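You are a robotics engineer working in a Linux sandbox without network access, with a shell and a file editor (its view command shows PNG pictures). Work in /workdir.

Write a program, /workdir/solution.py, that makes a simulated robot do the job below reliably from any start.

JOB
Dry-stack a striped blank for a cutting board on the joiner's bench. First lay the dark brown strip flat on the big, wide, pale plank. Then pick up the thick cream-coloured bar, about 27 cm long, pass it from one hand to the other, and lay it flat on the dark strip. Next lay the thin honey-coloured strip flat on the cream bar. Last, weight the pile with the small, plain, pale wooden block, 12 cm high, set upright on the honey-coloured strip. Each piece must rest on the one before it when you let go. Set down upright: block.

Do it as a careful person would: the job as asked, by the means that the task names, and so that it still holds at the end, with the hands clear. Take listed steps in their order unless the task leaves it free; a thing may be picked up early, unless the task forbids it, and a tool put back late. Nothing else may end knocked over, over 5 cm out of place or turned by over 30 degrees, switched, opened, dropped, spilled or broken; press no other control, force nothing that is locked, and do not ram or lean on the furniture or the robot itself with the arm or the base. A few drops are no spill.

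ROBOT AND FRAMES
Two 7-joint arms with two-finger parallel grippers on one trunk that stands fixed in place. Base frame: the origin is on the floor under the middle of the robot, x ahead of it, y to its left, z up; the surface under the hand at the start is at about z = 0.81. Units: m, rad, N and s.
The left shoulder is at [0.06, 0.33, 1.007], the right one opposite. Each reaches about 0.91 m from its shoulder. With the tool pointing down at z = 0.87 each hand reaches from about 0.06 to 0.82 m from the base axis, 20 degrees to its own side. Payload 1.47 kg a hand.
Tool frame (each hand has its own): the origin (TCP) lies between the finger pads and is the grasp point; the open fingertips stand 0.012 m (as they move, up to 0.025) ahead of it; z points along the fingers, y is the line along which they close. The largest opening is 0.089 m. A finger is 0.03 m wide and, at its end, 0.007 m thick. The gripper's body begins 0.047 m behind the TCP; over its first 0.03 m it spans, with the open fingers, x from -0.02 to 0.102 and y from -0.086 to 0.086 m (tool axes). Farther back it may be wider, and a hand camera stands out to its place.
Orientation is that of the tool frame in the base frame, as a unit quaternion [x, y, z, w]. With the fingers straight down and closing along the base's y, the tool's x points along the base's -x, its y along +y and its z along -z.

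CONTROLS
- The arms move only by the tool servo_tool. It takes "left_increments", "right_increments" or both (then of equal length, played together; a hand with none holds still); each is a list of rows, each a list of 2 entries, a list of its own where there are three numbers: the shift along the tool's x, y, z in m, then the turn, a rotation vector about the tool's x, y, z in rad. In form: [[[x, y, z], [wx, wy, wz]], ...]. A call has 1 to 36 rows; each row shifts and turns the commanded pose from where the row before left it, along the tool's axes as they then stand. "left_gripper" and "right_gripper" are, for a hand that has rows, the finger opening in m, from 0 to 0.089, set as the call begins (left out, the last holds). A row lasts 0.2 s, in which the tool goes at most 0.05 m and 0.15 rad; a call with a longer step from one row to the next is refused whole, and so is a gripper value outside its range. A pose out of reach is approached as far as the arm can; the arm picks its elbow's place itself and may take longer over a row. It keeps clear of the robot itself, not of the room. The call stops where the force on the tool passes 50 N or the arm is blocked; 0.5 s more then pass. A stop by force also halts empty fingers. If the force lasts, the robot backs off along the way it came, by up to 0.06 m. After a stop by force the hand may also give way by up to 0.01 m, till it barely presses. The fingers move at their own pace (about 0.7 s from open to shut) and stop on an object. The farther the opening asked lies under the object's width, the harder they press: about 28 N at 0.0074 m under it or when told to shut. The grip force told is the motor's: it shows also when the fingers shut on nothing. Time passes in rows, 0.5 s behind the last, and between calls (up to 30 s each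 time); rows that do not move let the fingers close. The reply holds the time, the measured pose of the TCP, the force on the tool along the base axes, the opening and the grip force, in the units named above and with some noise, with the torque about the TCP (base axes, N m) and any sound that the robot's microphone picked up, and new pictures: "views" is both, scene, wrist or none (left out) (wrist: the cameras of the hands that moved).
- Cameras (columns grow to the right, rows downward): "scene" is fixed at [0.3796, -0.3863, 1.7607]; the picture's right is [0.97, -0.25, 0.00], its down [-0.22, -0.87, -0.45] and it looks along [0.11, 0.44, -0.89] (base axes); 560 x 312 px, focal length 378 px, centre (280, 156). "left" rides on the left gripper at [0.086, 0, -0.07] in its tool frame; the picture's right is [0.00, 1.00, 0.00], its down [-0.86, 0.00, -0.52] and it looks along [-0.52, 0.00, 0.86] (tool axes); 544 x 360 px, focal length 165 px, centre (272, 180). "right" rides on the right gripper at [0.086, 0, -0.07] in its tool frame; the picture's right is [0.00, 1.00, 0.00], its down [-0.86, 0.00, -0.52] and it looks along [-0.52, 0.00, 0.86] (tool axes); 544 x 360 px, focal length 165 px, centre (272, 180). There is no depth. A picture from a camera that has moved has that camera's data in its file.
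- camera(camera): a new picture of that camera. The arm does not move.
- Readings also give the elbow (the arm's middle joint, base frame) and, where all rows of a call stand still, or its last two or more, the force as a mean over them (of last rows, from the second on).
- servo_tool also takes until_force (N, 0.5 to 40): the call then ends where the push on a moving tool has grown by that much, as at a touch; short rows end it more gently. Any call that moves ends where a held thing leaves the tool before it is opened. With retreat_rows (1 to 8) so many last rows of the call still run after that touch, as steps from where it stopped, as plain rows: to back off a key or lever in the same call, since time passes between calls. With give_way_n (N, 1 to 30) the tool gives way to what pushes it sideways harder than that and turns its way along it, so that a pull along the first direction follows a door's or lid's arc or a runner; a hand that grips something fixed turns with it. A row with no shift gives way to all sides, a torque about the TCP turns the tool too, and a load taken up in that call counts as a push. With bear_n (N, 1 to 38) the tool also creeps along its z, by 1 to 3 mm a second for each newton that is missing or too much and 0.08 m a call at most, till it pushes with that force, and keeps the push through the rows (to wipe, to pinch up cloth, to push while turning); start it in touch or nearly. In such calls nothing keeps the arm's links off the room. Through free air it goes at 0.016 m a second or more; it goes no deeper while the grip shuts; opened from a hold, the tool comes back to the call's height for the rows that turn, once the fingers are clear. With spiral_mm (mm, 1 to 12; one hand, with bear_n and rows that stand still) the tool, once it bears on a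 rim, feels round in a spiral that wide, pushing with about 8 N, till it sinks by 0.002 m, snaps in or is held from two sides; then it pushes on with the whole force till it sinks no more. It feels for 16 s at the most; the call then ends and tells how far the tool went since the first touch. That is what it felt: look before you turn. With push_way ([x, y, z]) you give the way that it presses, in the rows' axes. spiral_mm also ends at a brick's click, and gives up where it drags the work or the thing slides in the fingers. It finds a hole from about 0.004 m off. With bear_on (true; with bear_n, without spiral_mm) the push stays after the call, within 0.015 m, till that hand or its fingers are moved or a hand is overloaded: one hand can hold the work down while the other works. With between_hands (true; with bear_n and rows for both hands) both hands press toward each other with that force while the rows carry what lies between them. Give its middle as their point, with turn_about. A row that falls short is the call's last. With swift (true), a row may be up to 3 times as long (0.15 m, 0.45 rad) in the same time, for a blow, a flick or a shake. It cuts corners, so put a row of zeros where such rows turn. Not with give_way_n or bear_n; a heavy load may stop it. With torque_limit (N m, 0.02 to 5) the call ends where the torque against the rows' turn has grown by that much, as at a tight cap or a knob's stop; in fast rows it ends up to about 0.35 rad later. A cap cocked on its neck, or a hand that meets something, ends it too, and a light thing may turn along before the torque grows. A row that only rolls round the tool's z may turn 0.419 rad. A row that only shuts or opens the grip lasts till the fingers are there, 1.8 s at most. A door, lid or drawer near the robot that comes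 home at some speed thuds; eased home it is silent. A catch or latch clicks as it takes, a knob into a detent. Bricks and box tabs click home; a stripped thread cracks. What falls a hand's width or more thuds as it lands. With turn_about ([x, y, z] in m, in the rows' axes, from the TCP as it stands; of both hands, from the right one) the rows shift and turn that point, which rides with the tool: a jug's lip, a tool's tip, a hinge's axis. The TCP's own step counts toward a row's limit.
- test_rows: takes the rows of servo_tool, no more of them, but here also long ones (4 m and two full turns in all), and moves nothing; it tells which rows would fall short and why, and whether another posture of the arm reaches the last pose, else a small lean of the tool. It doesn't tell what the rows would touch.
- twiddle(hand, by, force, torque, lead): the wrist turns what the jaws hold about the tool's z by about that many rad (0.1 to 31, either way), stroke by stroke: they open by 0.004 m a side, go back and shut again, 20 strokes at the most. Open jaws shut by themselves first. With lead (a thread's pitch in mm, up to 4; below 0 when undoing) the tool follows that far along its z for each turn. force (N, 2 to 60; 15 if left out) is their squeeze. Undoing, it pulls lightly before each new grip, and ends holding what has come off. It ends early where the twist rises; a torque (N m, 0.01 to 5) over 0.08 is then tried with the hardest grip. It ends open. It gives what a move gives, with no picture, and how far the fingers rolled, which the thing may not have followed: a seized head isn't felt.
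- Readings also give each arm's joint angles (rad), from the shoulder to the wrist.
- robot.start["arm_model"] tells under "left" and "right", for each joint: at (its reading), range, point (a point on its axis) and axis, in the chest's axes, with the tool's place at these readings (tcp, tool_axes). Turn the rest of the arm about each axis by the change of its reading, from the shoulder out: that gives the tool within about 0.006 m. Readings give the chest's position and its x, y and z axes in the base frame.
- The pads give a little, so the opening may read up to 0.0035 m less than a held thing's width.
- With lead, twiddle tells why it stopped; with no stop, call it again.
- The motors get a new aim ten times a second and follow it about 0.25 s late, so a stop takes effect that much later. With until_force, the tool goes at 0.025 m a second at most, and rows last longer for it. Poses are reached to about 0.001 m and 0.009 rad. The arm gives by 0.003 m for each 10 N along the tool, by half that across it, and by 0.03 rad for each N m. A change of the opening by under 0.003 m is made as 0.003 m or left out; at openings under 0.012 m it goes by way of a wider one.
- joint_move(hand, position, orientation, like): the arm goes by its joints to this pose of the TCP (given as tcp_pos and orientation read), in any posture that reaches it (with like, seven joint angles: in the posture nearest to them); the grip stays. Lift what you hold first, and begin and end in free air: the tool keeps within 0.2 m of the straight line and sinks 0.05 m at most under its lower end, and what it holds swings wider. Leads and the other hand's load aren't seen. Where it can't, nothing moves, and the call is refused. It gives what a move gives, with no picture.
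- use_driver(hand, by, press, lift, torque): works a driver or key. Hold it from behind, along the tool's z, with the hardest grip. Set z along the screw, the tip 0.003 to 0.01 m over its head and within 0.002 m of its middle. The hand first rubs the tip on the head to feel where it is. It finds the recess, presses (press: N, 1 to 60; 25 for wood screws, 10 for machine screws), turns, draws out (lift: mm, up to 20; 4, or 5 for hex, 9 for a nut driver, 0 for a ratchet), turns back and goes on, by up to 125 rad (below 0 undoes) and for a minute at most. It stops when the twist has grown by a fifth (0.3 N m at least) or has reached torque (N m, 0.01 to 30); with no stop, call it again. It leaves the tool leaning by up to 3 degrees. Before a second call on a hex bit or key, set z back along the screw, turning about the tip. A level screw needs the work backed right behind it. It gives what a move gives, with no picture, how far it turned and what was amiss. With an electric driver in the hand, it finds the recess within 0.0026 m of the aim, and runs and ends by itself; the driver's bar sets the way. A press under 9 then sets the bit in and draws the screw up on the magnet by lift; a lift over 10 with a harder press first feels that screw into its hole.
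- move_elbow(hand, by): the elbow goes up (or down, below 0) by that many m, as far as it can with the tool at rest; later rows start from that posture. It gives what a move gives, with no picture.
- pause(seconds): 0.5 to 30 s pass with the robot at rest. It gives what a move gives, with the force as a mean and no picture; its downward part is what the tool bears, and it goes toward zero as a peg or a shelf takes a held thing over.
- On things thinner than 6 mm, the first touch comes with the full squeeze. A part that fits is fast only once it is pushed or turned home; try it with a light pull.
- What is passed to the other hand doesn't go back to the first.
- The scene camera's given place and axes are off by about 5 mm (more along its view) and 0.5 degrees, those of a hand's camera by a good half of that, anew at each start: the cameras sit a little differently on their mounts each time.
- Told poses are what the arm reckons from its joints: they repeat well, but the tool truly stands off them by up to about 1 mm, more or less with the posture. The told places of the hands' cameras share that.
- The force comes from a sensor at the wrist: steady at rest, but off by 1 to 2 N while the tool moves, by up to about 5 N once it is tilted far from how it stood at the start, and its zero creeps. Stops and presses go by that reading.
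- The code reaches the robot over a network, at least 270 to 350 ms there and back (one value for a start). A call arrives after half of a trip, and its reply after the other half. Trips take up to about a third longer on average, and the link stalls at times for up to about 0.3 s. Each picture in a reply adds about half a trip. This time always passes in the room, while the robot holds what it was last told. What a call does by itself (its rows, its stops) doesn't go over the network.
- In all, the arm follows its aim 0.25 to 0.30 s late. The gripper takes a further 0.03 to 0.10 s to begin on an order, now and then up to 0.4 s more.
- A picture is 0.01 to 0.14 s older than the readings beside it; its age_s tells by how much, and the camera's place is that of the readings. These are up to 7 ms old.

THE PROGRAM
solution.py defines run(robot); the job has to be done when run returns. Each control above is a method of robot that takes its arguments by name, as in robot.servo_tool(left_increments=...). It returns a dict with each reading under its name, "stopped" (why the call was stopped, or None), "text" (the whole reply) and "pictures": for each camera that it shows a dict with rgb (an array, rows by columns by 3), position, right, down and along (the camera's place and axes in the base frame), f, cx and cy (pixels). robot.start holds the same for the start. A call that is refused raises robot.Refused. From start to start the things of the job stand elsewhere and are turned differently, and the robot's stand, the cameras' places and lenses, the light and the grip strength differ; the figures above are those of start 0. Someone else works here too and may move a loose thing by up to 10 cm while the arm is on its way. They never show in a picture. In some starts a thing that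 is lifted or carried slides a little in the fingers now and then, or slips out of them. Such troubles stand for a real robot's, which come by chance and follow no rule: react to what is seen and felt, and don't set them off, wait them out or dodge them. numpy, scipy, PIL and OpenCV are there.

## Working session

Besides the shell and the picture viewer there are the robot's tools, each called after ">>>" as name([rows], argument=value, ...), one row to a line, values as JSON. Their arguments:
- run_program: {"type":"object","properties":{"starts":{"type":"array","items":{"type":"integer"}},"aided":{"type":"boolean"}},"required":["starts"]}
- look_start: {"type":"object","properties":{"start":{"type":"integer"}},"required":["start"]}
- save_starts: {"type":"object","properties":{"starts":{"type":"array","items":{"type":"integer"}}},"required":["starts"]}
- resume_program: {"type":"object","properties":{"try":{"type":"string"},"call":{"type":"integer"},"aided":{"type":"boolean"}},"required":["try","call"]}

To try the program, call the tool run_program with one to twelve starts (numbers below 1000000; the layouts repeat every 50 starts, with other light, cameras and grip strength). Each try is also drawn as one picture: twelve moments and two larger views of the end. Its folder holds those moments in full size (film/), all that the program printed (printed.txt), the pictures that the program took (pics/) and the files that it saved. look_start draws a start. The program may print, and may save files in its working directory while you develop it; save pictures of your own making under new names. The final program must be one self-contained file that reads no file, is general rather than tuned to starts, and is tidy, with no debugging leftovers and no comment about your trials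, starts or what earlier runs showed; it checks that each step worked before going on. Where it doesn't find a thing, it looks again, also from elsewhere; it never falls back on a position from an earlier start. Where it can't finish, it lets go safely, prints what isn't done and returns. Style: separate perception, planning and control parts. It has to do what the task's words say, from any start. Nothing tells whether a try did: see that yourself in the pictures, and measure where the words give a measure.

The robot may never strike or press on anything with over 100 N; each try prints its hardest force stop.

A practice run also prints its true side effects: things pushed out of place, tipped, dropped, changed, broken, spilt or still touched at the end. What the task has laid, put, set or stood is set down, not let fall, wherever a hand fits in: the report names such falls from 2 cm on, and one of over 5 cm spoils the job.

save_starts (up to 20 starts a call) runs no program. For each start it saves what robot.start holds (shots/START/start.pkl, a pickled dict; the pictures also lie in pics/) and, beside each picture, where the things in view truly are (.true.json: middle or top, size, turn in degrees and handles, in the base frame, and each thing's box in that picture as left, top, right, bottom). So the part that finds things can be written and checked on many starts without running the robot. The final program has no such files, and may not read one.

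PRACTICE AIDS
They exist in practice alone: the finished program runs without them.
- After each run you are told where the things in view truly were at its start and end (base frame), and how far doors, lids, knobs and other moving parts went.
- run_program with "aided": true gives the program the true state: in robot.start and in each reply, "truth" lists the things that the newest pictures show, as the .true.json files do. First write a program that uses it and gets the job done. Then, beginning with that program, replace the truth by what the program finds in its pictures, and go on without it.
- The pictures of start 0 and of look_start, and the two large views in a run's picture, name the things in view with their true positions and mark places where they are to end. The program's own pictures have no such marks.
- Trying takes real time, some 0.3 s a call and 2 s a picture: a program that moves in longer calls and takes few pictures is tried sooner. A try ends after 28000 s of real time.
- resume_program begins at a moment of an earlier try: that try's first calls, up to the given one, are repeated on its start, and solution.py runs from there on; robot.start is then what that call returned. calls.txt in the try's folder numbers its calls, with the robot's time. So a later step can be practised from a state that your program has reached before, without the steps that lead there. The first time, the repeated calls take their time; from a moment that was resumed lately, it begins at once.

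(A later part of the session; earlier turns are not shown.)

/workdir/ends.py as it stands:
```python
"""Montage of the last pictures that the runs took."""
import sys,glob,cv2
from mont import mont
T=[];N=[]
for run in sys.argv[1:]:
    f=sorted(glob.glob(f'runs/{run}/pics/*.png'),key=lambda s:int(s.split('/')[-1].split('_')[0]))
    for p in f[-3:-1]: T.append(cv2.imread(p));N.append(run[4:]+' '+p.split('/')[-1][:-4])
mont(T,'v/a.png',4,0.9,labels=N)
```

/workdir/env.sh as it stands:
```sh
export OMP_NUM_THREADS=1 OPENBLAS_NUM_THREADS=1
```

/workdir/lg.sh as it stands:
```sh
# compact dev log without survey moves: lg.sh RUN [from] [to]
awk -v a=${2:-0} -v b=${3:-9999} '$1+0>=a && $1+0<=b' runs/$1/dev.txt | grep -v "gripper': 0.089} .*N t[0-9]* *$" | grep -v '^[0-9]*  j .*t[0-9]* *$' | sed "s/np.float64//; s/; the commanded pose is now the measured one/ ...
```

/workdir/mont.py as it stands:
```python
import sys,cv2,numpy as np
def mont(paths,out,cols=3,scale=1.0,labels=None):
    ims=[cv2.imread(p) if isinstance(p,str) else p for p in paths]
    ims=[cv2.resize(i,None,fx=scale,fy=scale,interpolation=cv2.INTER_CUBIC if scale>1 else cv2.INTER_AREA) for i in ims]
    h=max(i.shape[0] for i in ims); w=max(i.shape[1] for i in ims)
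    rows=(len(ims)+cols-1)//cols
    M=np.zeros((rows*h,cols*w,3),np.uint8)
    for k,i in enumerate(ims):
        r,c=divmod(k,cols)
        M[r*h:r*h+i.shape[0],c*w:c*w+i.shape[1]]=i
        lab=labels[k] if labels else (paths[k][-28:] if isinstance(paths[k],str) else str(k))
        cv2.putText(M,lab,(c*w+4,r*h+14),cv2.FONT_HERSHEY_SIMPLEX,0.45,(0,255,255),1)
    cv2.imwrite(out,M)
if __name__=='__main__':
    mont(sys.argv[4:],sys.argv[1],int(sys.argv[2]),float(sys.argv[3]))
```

>>> run_program(starts=[200,201,202,203,204,205,207,208,209,211,212,213], aided=true)

```text
start 200: the program ran to its end; ended at 349 s after 148 calls; force stops 0; side effects: none; picture: runs/018_start200/film.png
truly, at the start (base frame, m): walnut strip middle [0.531, -0.16, 0.817], turned 0.0 degrees; maple plank middle [0.481, 0.246, 0.82], turned 90.0 degrees; maple offcut middle [0.551, -0.251, 0.821], turned -7.0 degrees; oak strip middle [0.701, -0.012, 0.817], turned -132.0 degrees; beech block middle [0.661, 0.156, 0.87], turned 155.0 degrees; joiner mallet middle [0.575, -0.376, 0.875], turned -90.0 degrees; bench holdfast middle [0.577, -0.45, 0.879], turned -90.0 degrees; ear muffs middle [0.751, 0.32, 0.878], turned -75.0 degrees; long pine plank middle [0.82, 0.25, 1.202], turned -90.0 degrees
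truly, at the end (base frame, m): walnut strip middle [0.477, 0.182, 0.837], turned -91.0 degrees; maple plank middle [0.481, 0.246, 0.82], turned 90.0 degrees; maple offcut middle [0.477, 0.181, 0.855], turned -91.0 degrees; oak strip middle [0.477, 0.182, 0.873], turned -91.0 degrees; beech block middle [0.479, 0.18, 0.94], turned 179.0 degrees; belt sander middle [0.527, 0.718, 0.912], turned -90.0 degrees; bench holdfast middle [0.577, -0.45, 0.879], turned -90.0 degrees; joiner mallet middle [0.575, -0.376, 0.875], turned -90.0 degrees; dowel jig middle [0.711, 0.515, 0.875], turned -85.0 degrees; wood shaving middle [0.482, 0.875, 0.828], turned 141.0 degrees; aluminium track middle [0.7, 0.83, 1.175], turned -90.0 degrees
The dark strip is laid.
The cream bar is laid.
The honey strip is laid.
The block is laid.

start 201: the program ran to its end; ended at 736 s after 330 calls; force stops 0; side effects: none; picture: runs/018_start201/film.png
truly, at the start (base frame, m): walnut strip middle [0.48, -0.138, 0.817], turned 0.0 degrees; maple plank middle [0.46, 0.242, 0.82], turned -91.0 degrees; maple offcut middle [0.48, -0.238, 0.821], turned 0.0 degrees; oak strip middle [0.675, -0.076, 0.817], turned 91.0 degrees; beech block middle [0.734, 0.11, 0.87], turned 25.0 degrees; joiner mallet middle [0.524, -0.354, 0.875], turned -90.0 degrees; bench holdfast middle [0.526, -0.428, 0.879], turned -90.0 degrees; pliers middle [0.813, -0.23, 0.878], turned -82.0 degrees
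truly, at the end (base frame, m): walnut strip middle [0.415, 0.175, 0.837], turned 103.0 degrees; maple plank middle [0.46, 0.242, 0.82], turned -91.0 degrees; maple offcut middle [0.415, 0.175, 0.855], turned 102.0 degrees; oak strip middle [0.415, 0.174, 0.873], turned 102.0 degrees; beech block middle [0.422, 0.177, 0.94], turned 11.0 degrees; belt sander middle [0.527, 0.668, 0.912], turned -90.0 degrees; bench holdfast middle [0.526, -0.428, 0.879], turned -90.0 degrees; joiner mallet middle [0.524, -0.354, 0.875], turned -90.0 degrees; wood shaving middle [0.485, 0.79, 0.839], turned 12.0 degrees; wood shaving middle [0.502, 0.814, 0.848], turned -171.0 degrees; dowel jig middle [0.66, 0.537, 0.875], turned -85.0 degrees; wood shaving middle [0.465, 0.807, 0.819], turned -117.0 degrees; wood shaving middle [0.482, 0.825, 0.828], turned 141.0 degrees; wood shaving middle [0.522, 0.839, 0.85], turned 66.0 degrees; aluminium track middle [0.7, 0.78, 1.175], turned -90.0 degrees; wood shaving middle [0.466, 0.842, 0.819], turned -2.0 degrees
Setback: the right hand was stopped: stopped in row 7 (right hand): the held thing left the tool; the commanded pose is now the measured one.
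Setback: the right hand was stopped: stopped in row 6 (right hand): the held thing left the tool; the commanded pose is now the measured one.
The dark strip is laid.
Setback: the right hand was stopped: stopped in row 4 (right hand): the held thing left the tool; the commanded pose is now the measured one.
Setback: the cream bar has sunk in the fingers.
The cream bar is laid.
The honey strip is laid.
The block is laid.

start 202: the program ran to its end; ended at 403 s after 184 calls; force stops 0; side effects: none; picture: runs/018_start202/film.png
truly, at the start (base frame, m): walnut strip middle [0.427, -0.21, 0.817], turned 0.0 degrees; maple plank middle [0.424, 0.224, 0.82], turned 89.0 degrees; maple offcut middle [0.427, -0.31, 0.821], turned 0.0 degrees; oak strip middle [0.637, -0.16, 0.817], turned -90.0 degrees; beech block middle [0.659, 0.023, 0.87], turned -76.0 degrees; joiner mallet middle [0.471, -0.426, 0.875], turned -90.0 degrees; long pine plank middle [0.72, 0.2, 1.202], turned -90.0 degrees; bench holdfast middle [0.473, -0.5, 0.879], turned -90.0 degrees; ear muffs middle [0.647, 0.27, 0.878], turned -75.0 degrees; pliers middle [0.76, -0.302, 0.878], turned -82.0 degrees
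truly, at the end (base frame, m): walnut strip middle [0.424, 0.178, 0.837], turned -91.0 degrees; maple plank middle [0.424, 0.224, 0.82], turned 89.0 degrees; maple offcut middle [0.423, 0.178, 0.855], turned 89.0 degrees; belt sander middle [0.427, 0.668, 0.912], turned -90.0 degrees; joiner mallet middle [0.471, -0.426, 0.875], turned -90.0 degrees; bench holdfast middle [0.473, -0.5, 0.879], turned -90.0 degrees; aluminium track middle [0.6, 0.78, 1.175], turned -90.0 degrees; dowel jig middle [0.607, 0.465, 0.875], turned -85.0 degrees; long padauk plank middle [0.68, 0.4, 1.235], turned -90.0 degrees; wood shaving middle [0.367, 0.88, 0.818], turned 155.0 degrees
Setback: the dark strip is no longer under the hand.
The dark strip is laid.
The cream bar is laid.
The honey strip is laid.
The block is laid.

start 203: the program ran to its end; ended at 313 s after 142 calls; force stops 0; side effects: none; picture: runs/018_start203/film.png
truly, at the start (base frame, m): walnut strip middle [0.43, -0.11, 0.817], turned 0.0 degrees; maple plank middle [0.41, 0.27, 0.82], turned -91.0 degrees; maple offcut middle [0.44, -0.183, 0.821], turned -177.0 degrees; oak strip middle [0.694, -0.031, 0.817], turned -1.0 degrees; beech block middle [0.681, 0.102, 0.87], turned -133.0 degrees; joiner mallet middle [0.474, -0.326, 0.875], turned -90.0 degrees; bench holdfast middle [0.476, -0.4, 0.879], turned -90.0 degrees; pliers middle [0.763, -0.202, 0.878], turned -82.0 degrees; ear muffs middle [0.65, 0.37, 0.878], turned -75.0 degrees; long pine plank middle [0.77, 0.25, 1.202], turned -90.0 degrees; screw carton middle [0.77, -0.22, 0.84], turned -94.0 degrees; long padauk plank middle [0.73, 0.45, 1.235], turned -90.0 degrees
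truly, at the end (base frame, m): walnut strip middle [0.408, 0.18, 0.837], turned 89.0 degrees; maple plank middle [0.41, 0.27, 0.82], turned -91.0 degrees; maple offcut middle [0.408, 0.18, 0.855], turned -92.0 degrees; oak strip middle [0.408, 0.181, 0.873], turned 88.0 degrees; beech block middle [0.409, 0.178, 0.94], turned 178.0 degrees; bench holdfast middle [0.476, -0.4, 0.879], turned -90.0 degrees; belt sander middle [0.477, 0.718, 0.912], turned -90.0 degrees; joiner mallet middle [0.474, -0.326, 0.875], turned -90.0 degrees; dowel jig middle [0.61, 0.565, 0.875], turned -85.0 degrees; belt sander front roller middle [0.59, 0.761, 0.838], turned to 0.0 degrees (shut 0.0, open 360.0); aluminium track middle [0.65, 0.83, 1.175], turned -90.0 degrees; long padauk plank middle [0.73, 0.45, 1.235], turned -90.0 degrees; wood shaving middle [0.485, 0.859, 0.848], turned -70.0 degrees; ear muffs middle [0.65, 0.37, 0.878], turned -75.0 degrees; wood shaving middle [0.507, 0.874, 0.839], turned -126.0 degrees; wood shaving middle [0.416, 0.892, 0.819], turned -2.0 degrees
truly, parts that move: belt sander front roller turns from 0 (shut) to 360 (open) degrees: 0 at the start, 0 to 0 on the way, 0 at the end
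The dark strip is laid.
The cream bar is laid.
The honey strip is laid.
The block is laid.

start 204: the program ran to its end; ended at 428 s after 185 calls; force stops 0; side effects: none; picture: runs/018_start204/film.png
truly, at the start (base frame, m): walnut strip middle [0.429, -0.21, 0.817], turned 0.0 degrees; maple plank middle [0.409, 0.17, 0.82], turned -91.0 degrees; maple offcut middle [0.353, -0.293, 0.821], turned 7.0 degrees; oak strip middle [0.639, -0.16, 0.817], turned -90.0 degrees; beech block middle [0.631, 0.111, 0.87], turned -145.0 degrees; long pine plank middle [0.72, 0.2, 1.202], turned -90.0 degrees; joiner mallet middle [0.473, -0.426, 0.875], turned -90.0 degrees; ear muffs middle [0.649, 0.27, 0.878], turned -75.0 degrees; bench holdfast middle [0.475, -0.5, 0.879], turned -90.0 degrees; pliers middle [0.762, -0.302, 0.878], turned -82.0 degrees; long padauk plank middle [0.68, 0.4, 1.235], turned -90.0 degrees; wooden tool tote middle [0.79, 0.23, 0.895], turned -90.0 degrees; screw carton middle [0.769, -0.32, 0.84], turned -94.0 degrees
truly, at the end (base frame, m): walnut strip middle [0.41, 0.168, 0.837], turned 88.0 degrees; maple plank middle [0.409, 0.17, 0.82], turned -91.0 degrees; maple offcut middle [0.411, 0.168, 0.855], turned -91.0 degrees; oak strip middle [0.411, 0.17, 0.873], turned -91.0 degrees; beech block middle [0.414, 0.165, 0.94], turned -90.0 degrees; belt sander middle [0.427, 0.668, 0.912], turned -90.0 degrees; joiner mallet middle [0.473, -0.426, 0.875], turned -90.0 degrees; bench holdfast middle [0.475, -0.5, 0.879], turned -90.0 degrees; aluminium track middle [0.6, 0.78, 1.175], turned -90.0 degrees; wood shaving middle [0.42, 0.789, 0.839], turned 18.0 degrees; dowel jig middle [0.609,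 0.465, 0.875], turned -85.0 degrees; wood shaving middle [0.422, 0.839, 0.85], turned 66.0 degrees; long padauk plank middle [0.68, 0.4, 1.235], turned -90.0 degrees; wood shaving middle [0.367, 0.88, 0.818], turned 155.0 degrees
Setback: the right hand was stopped: stopped in row 6 (right hand): the held thing left the tool; the commanded pose is now the measured one.
The dark strip is laid.
The cream bar is laid.
The honey strip is laid.
The block is laid.

start 205: the program ran to its end; ended at 432 s after 197 calls; force stops 0; side effects: none; picture: runs/018_start205/film.png
truly, at the start (base frame, m): walnut strip middle [0.48, -0.057, 0.817], turned 0.0 degrees; maple plank middle [0.447, 0.364, 0.82], turned 86.0 degrees; maple offcut middle [0.48, -0.157, 0.821], turned 0.0 degrees; oak strip middle [0.69, -0.007, 0.817], turned -90.0 degrees; beech block middle [0.768, 0.051, 0.87], turned 25.0 degrees; joiner mallet middle [0.525, -0.273, 0.875], turned -90.0 degrees; bench holdfast middle [0.526, -0.347, 0.879], turned -90.0 degrees; ear muffs middle [0.7, 0.423, 0.878], turned -75.0 degrees; long pine plank middle [0.82, 0.3, 1.202], turned -90.0 degrees
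truly, at the end (base frame, m): walnut strip middle [0.434, 0.24, 0.837], turned -95.0 degrees; maple plank middle [0.447, 0.364, 0.82], turned 86.0 degrees; maple offcut middle [0.436, 0.24, 0.855], turned 86.0 degrees; oak strip middle [0.436, 0.24, 0.873], turned -95.0 degrees; beech block middle [0.437, 0.24, 0.94], turned -4.0 degrees; bench holdfast middle [0.526, -0.347, 0.879], turned -90.0 degrees; joiner mallet middle [0.525, -0.273, 0.875], turned -90.0 degrees; belt sander switch middle [0.47, 0.821, 0.894], turned to -0.0 degrees (shut 0.0, open 50.0); belt sander middle [0.527, 0.768, 0.912], turned -90.0 degrees; belt sander rear roller middle [0.44, 0.811, 0.838], turned to 0.0 degrees (shut 0.0, open 360.0); dowel jig middle [0.66, 0.618, 0.875], turned -85.0 degrees; ear muffs middle [0.7, 0.423, 0.878], turned -75.0 degrees; long padauk plank middle [0.78, 0.5, 1.235], turned -90.0 degrees
truly, parts that move: belt sander switch turns from 0 (shut) to 50 (open) degrees: -0 at the start, -0 to -0 on the way, -0 at the end; belt sander rear roller turns from 0 (shut) to 360 (open) degrees: 0 at the start, 0 to 0 on the way, 0 at the end
The dark strip is laid.
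The cream bar is laid.
Setback: the honey strip has sunk in the fingers.
The honey strip is laid.
The block is laid.

start 207: the program ran to its end; ended at 328 s after 142 calls; force stops 0; side effects: none; picture: runs/018_start207/film.png
truly, at the start (base frame, m): walnut strip middle [0.396, -0.16, 0.817], turned 0.0 degrees; maple plank middle [0.376, 0.22, 0.82], turned -91.0 degrees; maple offcut middle [0.491, -0.278, 0.821], turned -6.0 degrees; oak strip middle [0.688, 0.04, 0.817], turned 122.0 degrees; beech block middle [0.557, 0.107, 0.87], turned -26.0 degrees; joiner mallet middle [0.44, -0.376, 0.875], turned -90.0 degrees; ear muffs middle [0.616, 0.32, 0.878], turned -75.0 degrees; long pine plank middle [0.77, 0.25, 1.202], turned -90.0 degrees; bench holdfast middle [0.442, -0.45, 0.879], turned -90.0 degrees
truly, at the end (base frame, m): maple plank middle [0.376, 0.22, 0.82], turned -91.0 degrees; joiner mallet middle [0.44, -0.376, 0.875], turned -90.0 degrees; bench holdfast middle [0.442, -0.45, 0.879], turned -90.0 degrees; belt sander middle [0.477, 0.718, 0.912], turned -90.0 degrees; dowel jig middle [0.576, 0.515, 0.875], turned -85.0 degrees; aluminium track middle [0.65, 0.83, 1.175], turned -90.0 degrees; long padauk plank middle [0.73, 0.45, 1.235], turned -90.0 degrees; wood shaving middle [0.485, 0.859, 0.848], turned -70.0 degrees; ear muffs middle [0.616, 0.32, 0.878], turned -75.0 degrees; wood shaving middle [0.507, 0.874, 0.839], turned -126.0 degrees; wood shaving middle [0.416, 0.892, 0.819], turned -2.0 degrees; pliers middle [0.729, -0.252, 0.878], turned -82.0 degrees
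The dark strip is laid.
The cream bar is laid.
The honey strip is laid.
The block is laid.

start 208: the program ran to its end; ended at 710 s after 325 calls; force stops 0; side effects: none; picture: runs/018_start208/film.png
truly, at the start (base frame, m): walnut strip middle [0.43, -0.128, 0.817], turned 0.0 degrees; maple plank middle [0.367, 0.246, 0.82], turned -91.0 degrees; maple offcut middle [0.431, -0.244, 0.821], turned 176.0 degrees; oak strip middle [0.596, 0.075, 0.817], turned 93.0 degrees; beech block middle [0.749, 0.039, 0.87], turned -14.0 degrees; joiner mallet middle [0.474, -0.344, 0.875], turned -90.0 degrees; ear muffs middle [0.65, 0.352, 0.878], turned -75.0 degrees; long pine plank middle [0.77, 0.25, 1.202], turned -90.0 degrees; bench holdfast middle [0.476, -0.418, 0.879], turned -90.0 degrees; long padauk plank middle [0.73, 0.45, 1.235], turned -90.0 degrees; dowel jig middle [0.61, 0.547, 0.875], turned -85.0 degrees; pliers middle [0.763, -0.22, 0.878], turned -82.0 degrees
truly, at the end (base frame, m): walnut strip middle [0.363, 0.181, 0.837], turned -91.0 degrees; maple plank middle [0.367, 0.246, 0.82], turned -91.0 degrees; maple offcut middle [0.361, 0.182, 0.855], turned -91.0 degrees; oak strip middle [0.357, 0.182, 0.873], turned 88.0 degrees; beech block middle [0.357, 0.182, 0.94], turned 179.0 degrees; joiner mallet middle [0.474, -0.344, 0.875], turned -90.0 degrees; bench holdfast middle [0.476, -0.418, 0.879], turned -90.0 degrees; belt sander middle [0.477, 0.718, 0.912], turned -90.0 degrees; dowel jig middle [0.61, 0.547, 0.875], turned -85.0 degrees; aluminium track middle [0.65, 0.83, 1.175], turned -90.0 degrees; long padauk plank middle [0.73, 0.45, 1.235], turned -90.0 degrees; wood shaving middle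 [0.485, 0.859, 0.848], turned -70.0 degrees; ear muffs middle [0.65, 0.352, 0.878], turned -75.0 degrees; wood shaving middle [0.507, 0.874, 0.839], turned -126.0 degrees; wood shaving middle [0.416, 0.892, 0.819], turned -2.0 degrees
Setback: the right hand was stopped: stopped in row 6 (right hand): the held thing left the tool; the commanded pose is now the measured one.
Setback: the right hand was stopped: stopped in row 9 (right hand): the held thing left the tool; the commanded pose is now the measured one.
The dark strip is laid.
The cream bar is laid.
Setback: the left hand was stopped: stopped in row 5 (left hand): the held thing left the tool; the commanded pose is now the measured one.
The honey strip is laid.
Setback: the block is not seen to rest as it should.
The block is laid.

start 209: the program ran to its end; ended at 398 s after 185 calls; force stops 0; side effects: none; picture: runs/018_start209/film.png
truly, at the start (base frame, m): walnut strip middle [0.476, -0.16, 0.817], turned 0.0 degrees; maple plank middle [0.411, 0.227, 0.82], turned -96.0 degrees; maple offcut middle [0.566, -0.237, 0.821], turned -177.0 degrees; oak strip middle [0.708, -0.066, 0.817], turned 5.0 degrees; beech block middle [0.671, 0.09, 0.87], turned 61.0 degrees; joiner mallet middle [0.52, -0.376, 0.875], turned -90.0 degrees; bench holdfast middle [0.522, -0.45, 0.879], turned -90.0 degrees; pliers middle [0.809, -0.252, 0.878], turned -82.0 degrees; ear muffs middle [0.696, 0.32, 0.878], turned -75.0 degrees; long pine plank middle [0.77, 0.25, 1.202], turned -90.0 degrees
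truly, at the end (base frame, m): walnut strip middle [0.404, 0.181, 0.837], turned 84.0 degrees; maple plank middle [0.411, 0.227, 0.82], turned -96.0 degrees; maple offcut middle [0.404, 0.182, 0.855], turned -95.0 degrees; oak strip middle [0.403, 0.184, 0.873], turned 85.0 degrees; beech block middle [0.403, 0.184, 0.94], turned -5.0 degrees; belt sander middle [0.477, 0.718, 0.912], turned -90.0 degrees; joiner mallet middle [0.52, -0.376, 0.875], turned -90.0 degrees; bench holdfast middle [0.522, -0.45, 0.879], turned -90.0 degrees; dowel jig middle [0.656, 0.515, 0.875], turned -85.0 degrees; aluminium track middle [0.65, 0.83, 1.175], turned -90.0 degrees; long padauk plank middle [0.73, 0.45, 1.235], turned -90.0 degrees; wood shaving middle [0.485, 0.859, 0.848], turned -70.0 degrees
The dark strip is laid.
Setback: the right hand was stopped: stopped in row 10 (right hand): the held thing left the tool; the commanded pose is now the measured one.
The cream bar is laid.
The honey strip is laid.
The block is laid.

start 211: the program ran to its end; ended at 408 s after 182 calls; force stops 0; side effects: none; picture: runs/018_start211/film.png
truly, at the start (base frame, m): walnut strip middle [0.43, -0.104, 0.817], turned 0.0 degrees; maple plank middle [0.41, 0.276, 0.82], turned -91.0 degrees; maple offcut middle [0.43, -0.204, 0.821], turned 0.0 degrees; oak strip middle [0.64, -0.054, 0.817], turned -90.0 degrees; beech block middle [0.712, -0.007, 0.87], turned 172.0 degrees; joiner mallet middle [0.474, -0.32, 0.875], turned -90.0 degrees; bench holdfast middle [0.476, -0.394, 0.879], turned -90.0 degrees; long pine plank middle [0.77, 0.25, 1.202], turned -90.0 degrees; ear muffs middle [0.65, 0.376, 0.878], turned -75.0 degrees; pliers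 middle [0.763, -0.196, 0.878], turned -82.0 degrees; screw carton middle [0.77, -0.214, 0.84], turned -94.0 degrees
truly, at the end (base frame, m): walnut strip middle [0.407, 0.18, 0.837], turned 88.0 degrees; maple plank middle [0.41, 0.276, 0.82], turned -91.0 degrees; maple offcut middle [0.407, 0.18, 0.855], turned 88.0 degrees; oak strip middle [0.407, 0.181, 0.873], turned -92.0 degrees; beech block middle [0.401, 0.181, 0.94], turned 178.0 degrees; bench holdfast middle [0.476, -0.394, 0.879], turned -90.0 degrees; belt sander middle [0.477, 0.718, 0.912], turned -90.0 degrees; belt sander switch middle [0.42, 0.771, 0.894], turned to -0.0 degrees (shut 0.0, open 50.0); joiner mallet middle [0.474, -0.32, 0.875], turned -90.0 degrees; belt sander rear roller middle [0.39, 0.761, 0.838], turned to 0.0 degrees (shut 0.0, open 360.0); dowel jig middle [0.61, 0.571, 0.875], turned -85.0 degrees; aluminium track middle [0.65, 0.83, 1.175], turned -90.0 degrees; wood shaving middle [0.488, 0.821, 0.82], turned 46.0 degrees; long padauk plank middle [0.73, 0.45, 1.235], turned -90.0 degrees; wood shaving middle [0.506, 0.839, 0.837], turned -40.0 degrees; wood shaving middle [0.523, 0.822, 0.82], turned 45.0 degrees
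truly, parts that move: belt sander switch turns from 0 (shut) to 50 (open) degrees: -0 at the start, -0 to -0 on the way, -0 at the end; belt sander rear roller turns from 0 (shut) to 360 (open) degrees: 0 at the start, 0 to 0 on the way, 0 at the end
The dark strip is laid.
The cream bar is laid.
The honey strip is laid.
Setback: the block is not seen to rest as it should.

start 212: the program ran to its end; ended at 386 s after 174 calls; force stops 0; side effects: none; picture: runs/018_start212/film.png
truly, at the start (base frame, m): walnut strip middle [0.43, -0.049, 0.817], turned 0.0 degrees; maple plank middle [0.41, 0.331, 0.82], turned -91.0 degrees; maple offcut middle [0.43, -0.149, 0.821], turned 0.0 degrees; oak strip middle [0.64, 0.001, 0.817], turned -90.0 degrees; beech block middle [0.634, 0.168, 0.87], turned -84.0 degrees; joiner mallet middle [0.475, -0.265, 0.875], turned -90.0 degrees; bench holdfast middle [0.476, -0.339, 0.879], turned -90.0 degrees; ear muffs middle [0.65, 0.431, 0.878], turned -75.0 degrees; long pine plank middle [0.77, 0.3, 1.202], turned -90.0 degrees; pliers middle [0.763, -0.141, 0.878], turned -82.0 degrees
truly, at the end (base frame, m): walnut strip middle [0.407, 0.211, 0.837], turned -91.0 degrees; maple plank middle [0.41, 0.331, 0.82], turned -91.0 degrees; maple offcut middle [0.407, 0.213, 0.855], turned 89.0 degrees; oak strip middle [0.408, 0.213, 0.873], turned -90.0 degrees; beech block middle [0.407, 0.213, 0.94], turned -1.0 degrees; bench holdfast middle [0.476, -0.339, 0.879], turned -90.0 degrees; joiner mallet middle [0.475, -0.265, 0.875], turned -90.0 degrees; belt sander middle [0.477, 0.768, 0.912], turned -90.0 degrees; dowel jig middle [0.61, 0.626, 0.875], turned -85.0 degrees; ear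 muffs middle [0.65, 0.431, 0.878], turned -75.0 degrees; long padauk plank middle [0.73, 0.5, 1.235], turned -90.0 degrees; aluminium track middle [0.65, 0.88, 1.175], turned -90.0 degrees; wood shaving middle [0.452, 0.914, 0.848], turned -171.0 degrees
The dark strip is laid.
The cream bar is laid.
Setback: the honey strip is not seen to rest as it should.
The block is laid.

start 213: the program ran to its end; ended at 513 s after 228 calls; force stops 0; side effects: none; picture: runs/018_start213/film.png
truly, at the start (base frame, m): walnut strip middle [0.389, -0.16, 0.817], turned 0.0 degrees; maple plank middle [0.369, 0.22, 0.82], turned -91.0 degrees; maple offcut middle [0.392, -0.241, 0.821], turned -4.0 degrees; oak strip middle [0.619, -0.017, 0.817], turned 0.0 degrees; beech block middle [0.637, 0.102, 0.87], turned -167.0 degrees; joiner mallet middle [0.434, -0.376, 0.875], turned -90.0 degrees; bench holdfast middle [0.435, -0.45, 0.879], turned -90.0 degrees; ear muffs middle [0.609, 0.32, 0.878], turned -75.0 degrees; long pine plank middle [0.77, 0.25, 1.202], turned -90.0 degrees; pliers middle [0.722, -0.252, 0.878], turned -82.0 degrees
truly, at the end (base frame, m): walnut strip middle [0.367, 0.181, 0.837], turned -91.0 degrees; maple plank middle [0.369, 0.22, 0.82], turned -91.0 degrees; maple offcut middle [0.369, 0.181, 0.855], turned -92.0 degrees; oak strip middle [0.368, 0.182, 0.873], turned 89.0 degrees; beech block middle [0.368, 0.183, 0.94], turned 178.0 degrees; joiner mallet middle [0.434, -0.376, 0.875], turned -90.0 degrees; bench holdfast middle [0.435, -0.45, 0.879], turned -90.0 degrees; belt sander middle [0.477, 0.718, 0.912], turned -90.0 degrees; dowel jig middle [0.569, 0.515, 0.875], turned -85.0 degrees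; aluminium track middle [0.65, 0.83, 1.175], turned -90.0 degrees; long padauk plank middle [0.73, 0.45, 1.235], turned -90.0 degrees; wood shaving middle [0.485, 0.859, 0.848], turned -70.0 degrees; ear muffs middle [0.609, 0.32, 0.878], turned -75.0 degrees; wood shaving middle [0.507, 0.874, 0.839], turned -126.0 degrees; pliers middle [0.722, -0.252, 0.878], turned -82.0 degrees; wood shaving middle [0.416, 0.893, 0.819], turned -2.0 degrees
The dark strip is laid.
The cream bar is laid.
Setback: the right hand was stopped: stopped in row 8 (right hand): the held thing left the tool; the commanded pose is now the measured one.
The honey strip is laid.
Setback: the left hand was stopped: stopped in row 9 (left hand): the held thing left the tool; the commanded pose is now the measured one.
The block is laid.
```

```bash
cd /workdir && . ./env.sh && python3 ends.py 018_start202 018_start207 018_start201 018_start208; sh lg.sh 018_start201 | grep -v "^[0-9]* \. .*t[0-9]* *$" | cut -c1-150 | sed -n 3,90p
```

```text
28 plan_pick dark strip right 1.4 w50+13 off+0 lean12 camU [2.5s]
28 plan_pick dark strip left 1.4 None [1.7s]
30 relocate dark strip 1v moved 1.6 err(-0.7 -0.5 0.0 | 0.0) e0.46 t0.63 s0.86 =0.43 [0.1s]
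33 nudge dark strip moved 0.3 err(-0.6 -0.8 0.0 | 0.1) e0.48 t0.54 s0.81 =0.40 [0.0s]
37 . r 7 [ 0.479 -0.139 0.864] F [ 0.1 -0.3 -0.3] op 0.0348 0N t100 stopped in row 7 (right hand): the held thing left the tool 
37 ## Setback: the right hand was stopped: stopped in row 7 (right hand): the held thing left the tool.
69 relocate plank 12v moved 0.2 err(0.7 0.0 0.0 | 0.1) e0.64 t0.94 s1.00 =0.64 [0.7s]
69 relocate block 12v moved 0.1 err(1.8 0.9 0.0 | -0.1) e0.44 t0.95 s1.00 =0.44 [0.5s]
69 relocate honey strip 12v moved 0.0 err(0.7 0.2 0.0 | 0.2) e0.48 t0.94 s1.00 =0.48 [0.6s]
69 relocate cream bar 12v moved 0.1 err(1.0 -0.1 0.0 | -0.1) e0.59 t0.96 s1.00 =0.59 [0.6s]
69 relocate dark strip 12v moved 2.2 err(1.3 0.2 0.0 | -0.5) e0.54 t0.82 s1.00 =0.54 [0.6s]
69 plan_pick dark strip right 1.4 w50+21 off+0 lean12 camT [2.5s]
69 plan_pick dark strip left 1.4 None [1.6s]
71 relocate dark strip 1v moved 1.3 err(0.0 0.2 0.0 | -0.4) e0.47 t0.67 s1.00 =0.46 [0.1s]
74 nudge dark strip moved 0.2 err(-0.1 0.1 0.0 | -0.4) e0.49 t0.53 s1.00 =0.41 [0.0s]
78 . r 7 [ 0.479 -0.14 0.862] F [-0.7 0.1 0.6] op 0.0348 0N t185 stopped in row 6 (right hand): the held thing left the tool 
78 ## Setback: the right hand was stopped: stopped in row 6 (right hand): the held thing left the tool.
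110 relocate plank 12v moved 0.1 err(0.6 0.0 0.0 | 0.1) e0.64 t0.95 s1.00 =0.64 [0.7s]
110 relocate block 12v moved 0.2 err(1.6 0.9 0.0 | -0.1) e0.45 t0.96 s1.00 =0.45 [0.5s]
110 relocate honey strip 12v moved 0.1 err(0.6 0.1 0.0 | 0.2) e0.48 t0.95 s1.00 =0.48 [0.6s]
110 relocate cream bar 12v moved 0.2 err(0.9 -0.1 0.0 | -0.1) e0.59 t0.96 s1.00 =0.59 [0.6s]
110 relocate dark strip 12v moved 1.7 err(0.3 -0.1 0.0 | -0.1) e0.54 t0.82 s1.00 =0.54 [0.6s]
110 plan_pick dark strip right 1.9 w50+21 off-20 lean24 camU [4.8s]
110 plan_pick dark strip left 1.9 None [2.1s]
112 relocate dark strip 1v moved 1.3 err(1.6 -0.4 0.0 | -0.1) e0.52 t0.55 s1.00 =0.44 [0.1s]
115 nudge dark strip moved 0.3 err(1.6 -0.1 0.0 | -0.1) e0.55 t0.48 s0.86 =0.43 [0.0s]
120 check_grip right err(2.1 0.3 1.4 | -0.4) tilt 0.9/0 e0.57 t0.43 s0.62 =0.42 [0.0s]
120 plan_put 0.7 [0.3s]
124 check_grip right err(1.0 1.7 0.3 | 0.3) tilt 1.0/1 e0.51 t0.65 s0.59 =0.48 [0.0s]
124 nudge plank moved 4.0 err(-1.3 0.8 0.0 | -0.6) e0.57 t0.96 s0.53 =0.57 [0.0s]
126 check_grip right err(0.9 1.3 -0.4 | 0.3) tilt 0.2/0 e0.69 t0.64 s0.61 =0.65 [0.0s]
128 . r 27 {'until_force': 5.0} [0.456 0.16 0.859] F [0. 0.5 0.5] op 0.0499 21N t298 stopped in row 20 (right hand): TOUCH; the commanded pose now lie
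135 relocate plank 3v moved 3.2 err(0.9 0.7 0.0 | -0.1) e0.62 t0.94 s0.88 =0.62 [0.2s]
135 relocate dark strip 3v moved 0.5 err(0.8 1.2 0.0 | 0.3) e0.57 t0.90 s1.00 =0.57 [0.1s]
135 ## The dark strip is laid.
135 plan_pick cream bar right 1.8 w60+29 off-35 lean24 camU [2.1s]
135 plan_pick cream bar left 1.8 None [0.8s]
137 relocate cream bar 1v moved 0.5 err(1.3 -0.2 0.0 | -0.0) e0.65 t0.86 s1.00 =0.65 [0.1s]
140 nudge cream bar moved 0.3 err(1.4 0.0 0.0 | -0.0) e0.62 t0.79 s1.00 =0.62 [0.0s]
145 check_grip right err(1.8 0.0 -0.2 | -0.1) tilt 0.3/0 e0.42 t0.62 s0.80 =0.39 [0.0s]
145 plan_put 0.8 [0.8s]
146 . r 29 [ 0.435 -0.238 0.89 ] F [-0.3 0.1 -0.1] op 0.0451 0N t338 stopped in row 4 (right hand): the held thing left the tool 
146 ## Setback: the right hand was stopped: stopped in row 4 (right hand): the held thing left the tool.
178 relocate plank 12v moved 1.0 err(0.6 0.2 0.0 | 0.1) e0.64 t0.93 s1.00 =0.64 [0.9s]
178 relocate block 12v moved 0.1 err(1.7 1.0 0.0 | -0.2) e0.44 t0.96 s1.00 =0.44 [0.5s]
178 relocate honey strip 12v moved 0.1 err(0.6 0.2 0.0 | 0.1) e0.47 t0.94 s1.00 =0.47 [0.6s]
178 relocate cream bar 12v moved 30.4 err(0.5 0.4 0.0 | -0.2) e0.59 t0.96 s1.00 =0.59 [1.7s]
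178 relocate dark strip 12v moved 0.7 err(0.2 1.3 0.0 | 0.5) e0.57 t0.80 s1.00 =0.57 [0.6s]
178 plan_pick cream bar right 2.9 w60+29 off-65 lean12 camU [2.2s]
178 plan_pick cream bar left 2.9 None [0.8s]
180 relocate cream bar 1v moved 0.3 err(0.7 0.5 0.0 | -0.2) e0.61 t0.86 s1.00 =0.61 [0.1s]
183 nudge cream bar moved 0.4 err(1.1 0.5 0.0 | -0.1) e0.61 t0.78 s1.00 =0.61 [0.0s]
188 check_grip right err(1.8 0.0 -0.3 | -0.1) tilt 0.3/0 e0.54 t0.64 s0.58 =0.51 [0.0s]
188 plan_put 0.8 [0.7s]
192 check_grip right err(-0.2 2.7 13.9 | 0.2) tilt 0.4/12 e0.06 t0.47 s0.80 =0.05 [0.0s]
192 plan_pick cream bar left 1.2 w60+29 off+20 lean24 camU [1.0s]
195 check_grip right err(-2.4 3.3 8.1 | 0.9) tilt 1.4/12 e0.28 t0.66 s0.82 =0.27 [0.0s]
199 check_grip right err(-2.4 3.3 8.1 | 0.9) tilt 1.4/12 e0.17 t0.62 s0.81 =0.16 [0.0s]
206 plan_put 0.2 [0.3s]
209 check_grip left err(-0.3 2.4 8.5 | 0.7) tilt 0.4/14 e0.08 t0.73 s0.61 =0.08 [0.0s]
209 nudge dark strip moved 0.7 err(0.8 1.3 0.0 | 0.8) e0.78 t0.56 s0.24 =0.50 [0.0s]
210 TRUTH dark strip [0.456, 0.179, 0.837] 88.0 -> [0.415, 0.175, 0.837] 103.0 0
210 ## Setback: the cream bar has sunk in the fingers.
211 . l 22 {'until_force': 5.0} [0.458 0.2 0.886] F [-0.3 0.9 1. ] op 0.0600 21N t482 stopped in row 5 (left hand): TOUCH; the commanded pose now lies
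245 relocate plank 12v moved 0.1 err(0.6 0.1 0.0 | 0.1) e0.63 t0.71 s1.00 =0.63 [0.7s]
245 relocate block 12v moved 0.1 err(1.7 1.0 0.0 | -0.2) e0.45 t0.94 s1.00 =0.45 [0.5s]
245 relocate honey strip 12v moved 0.1 err(0.6 0.3 0.0 | 0.1) e0.48 t0.94 s1.00 =0.48 [0.8s]
245 relocate cream bar 12v moved 2.5 err(0.5 1.2 3.0 | 0.0) tilt 0.0/10 e0.34 t0.92 s1.00 =0.34 [0.7s]
245 find_fallen cream bar err(0.6 0.8 3.0 | 0.0) tilt 0.0/10 e0.34 t0.92 s1.00 =0.34 [9.1s]
245 plan_pick cream bar left 0.9 w60+29 off+0 lean0 cam- [3.4s]
247 relocate cream bar 1v moved 1.3 err(1.1 0.6 3.0 | 0.5) tilt 0.0/10 e0.48 t0.90 s1.00 =0.48 [0.1s]
250 nudge cream bar moved 0.9 err(0.6 0.6 3.0 | 0.9) tilt 0.0/10 e0.34 t0.88 s0.82 =0.34 [0.0s]
255 check_grip left err(0.4 0.8 0.1 | 0.1) tilt 2.0/9 e0.60 t0.80 s0.35 =0.51 [0.0s]
255 plan_put 0.2 [0.2s]
258 check_grip left err(0.3 0.6 -0.1 | 0.1) tilt 0.6/5 e0.65 t0.79 s0.38 =0.57 [0.0s]
258 nudge dark strip moved 2.8 err(44.6 5.2 0.0 | -14.3) e0.13 t0.16 s0.47 =0.06 [0.0s]
264 relocate plank 4v moved 0.3 err(0.4 -0.0 0.0 | 0.1) e0.63 t0.52 s0.49 =0.51 [0.3s]
264 relocate dark strip 4v moved 30.3 err(0.5 1.1 0.0 | -0.0) e0.52 t0.69 s1.00 =0.52 [0.7s]
264 plan_put 0.5 [0.2s]
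267 check_grip left err(-0.4 0.5 0.7 | 0.2) tilt 0.8/4 e0.52 t0.74 s0.35 =0.45 [0.0s]
269 . l 27 {'until_force': 5.0} [0.415 0.176 0.876] F [-0.3 0.1 -2. ] op 0.0607 21N t611 stopped in row 17 (left hand): TOUCH; the commanded pose now 
276 relocate plank 3v moved 0.9 err(0.7 0.6 0.0 | 0.0) e0.62 t0.90 s0.82 =0.62 [0.2s]
276 relocate cream bar 3v moved 0.7 err(0.8 1.1 0.0 | 0.7) e0.49 t0.94 s1.00 =0.49 [0.1s]
276 ## The cream bar is laid.
276 plan_pick honey strip right 3.3 w50+34 off+20 lean34 camU [2.7s]
276 plan_pick honey strip left 2.4 w50+34 off+0 lean34 camT [2.7s]
278 relocate honey strip 1v moved 0.5 err(0.1 0.1 0.0 | 0.2) e0.66 t0.70 s0.82 =0.66 [0.0s]
281 nudge honey strip moved 0.2 err(0.1 -0.0 0.0 | 0.2) e0.68 t0.72 s0.82 =0.68 [0.0s]
```

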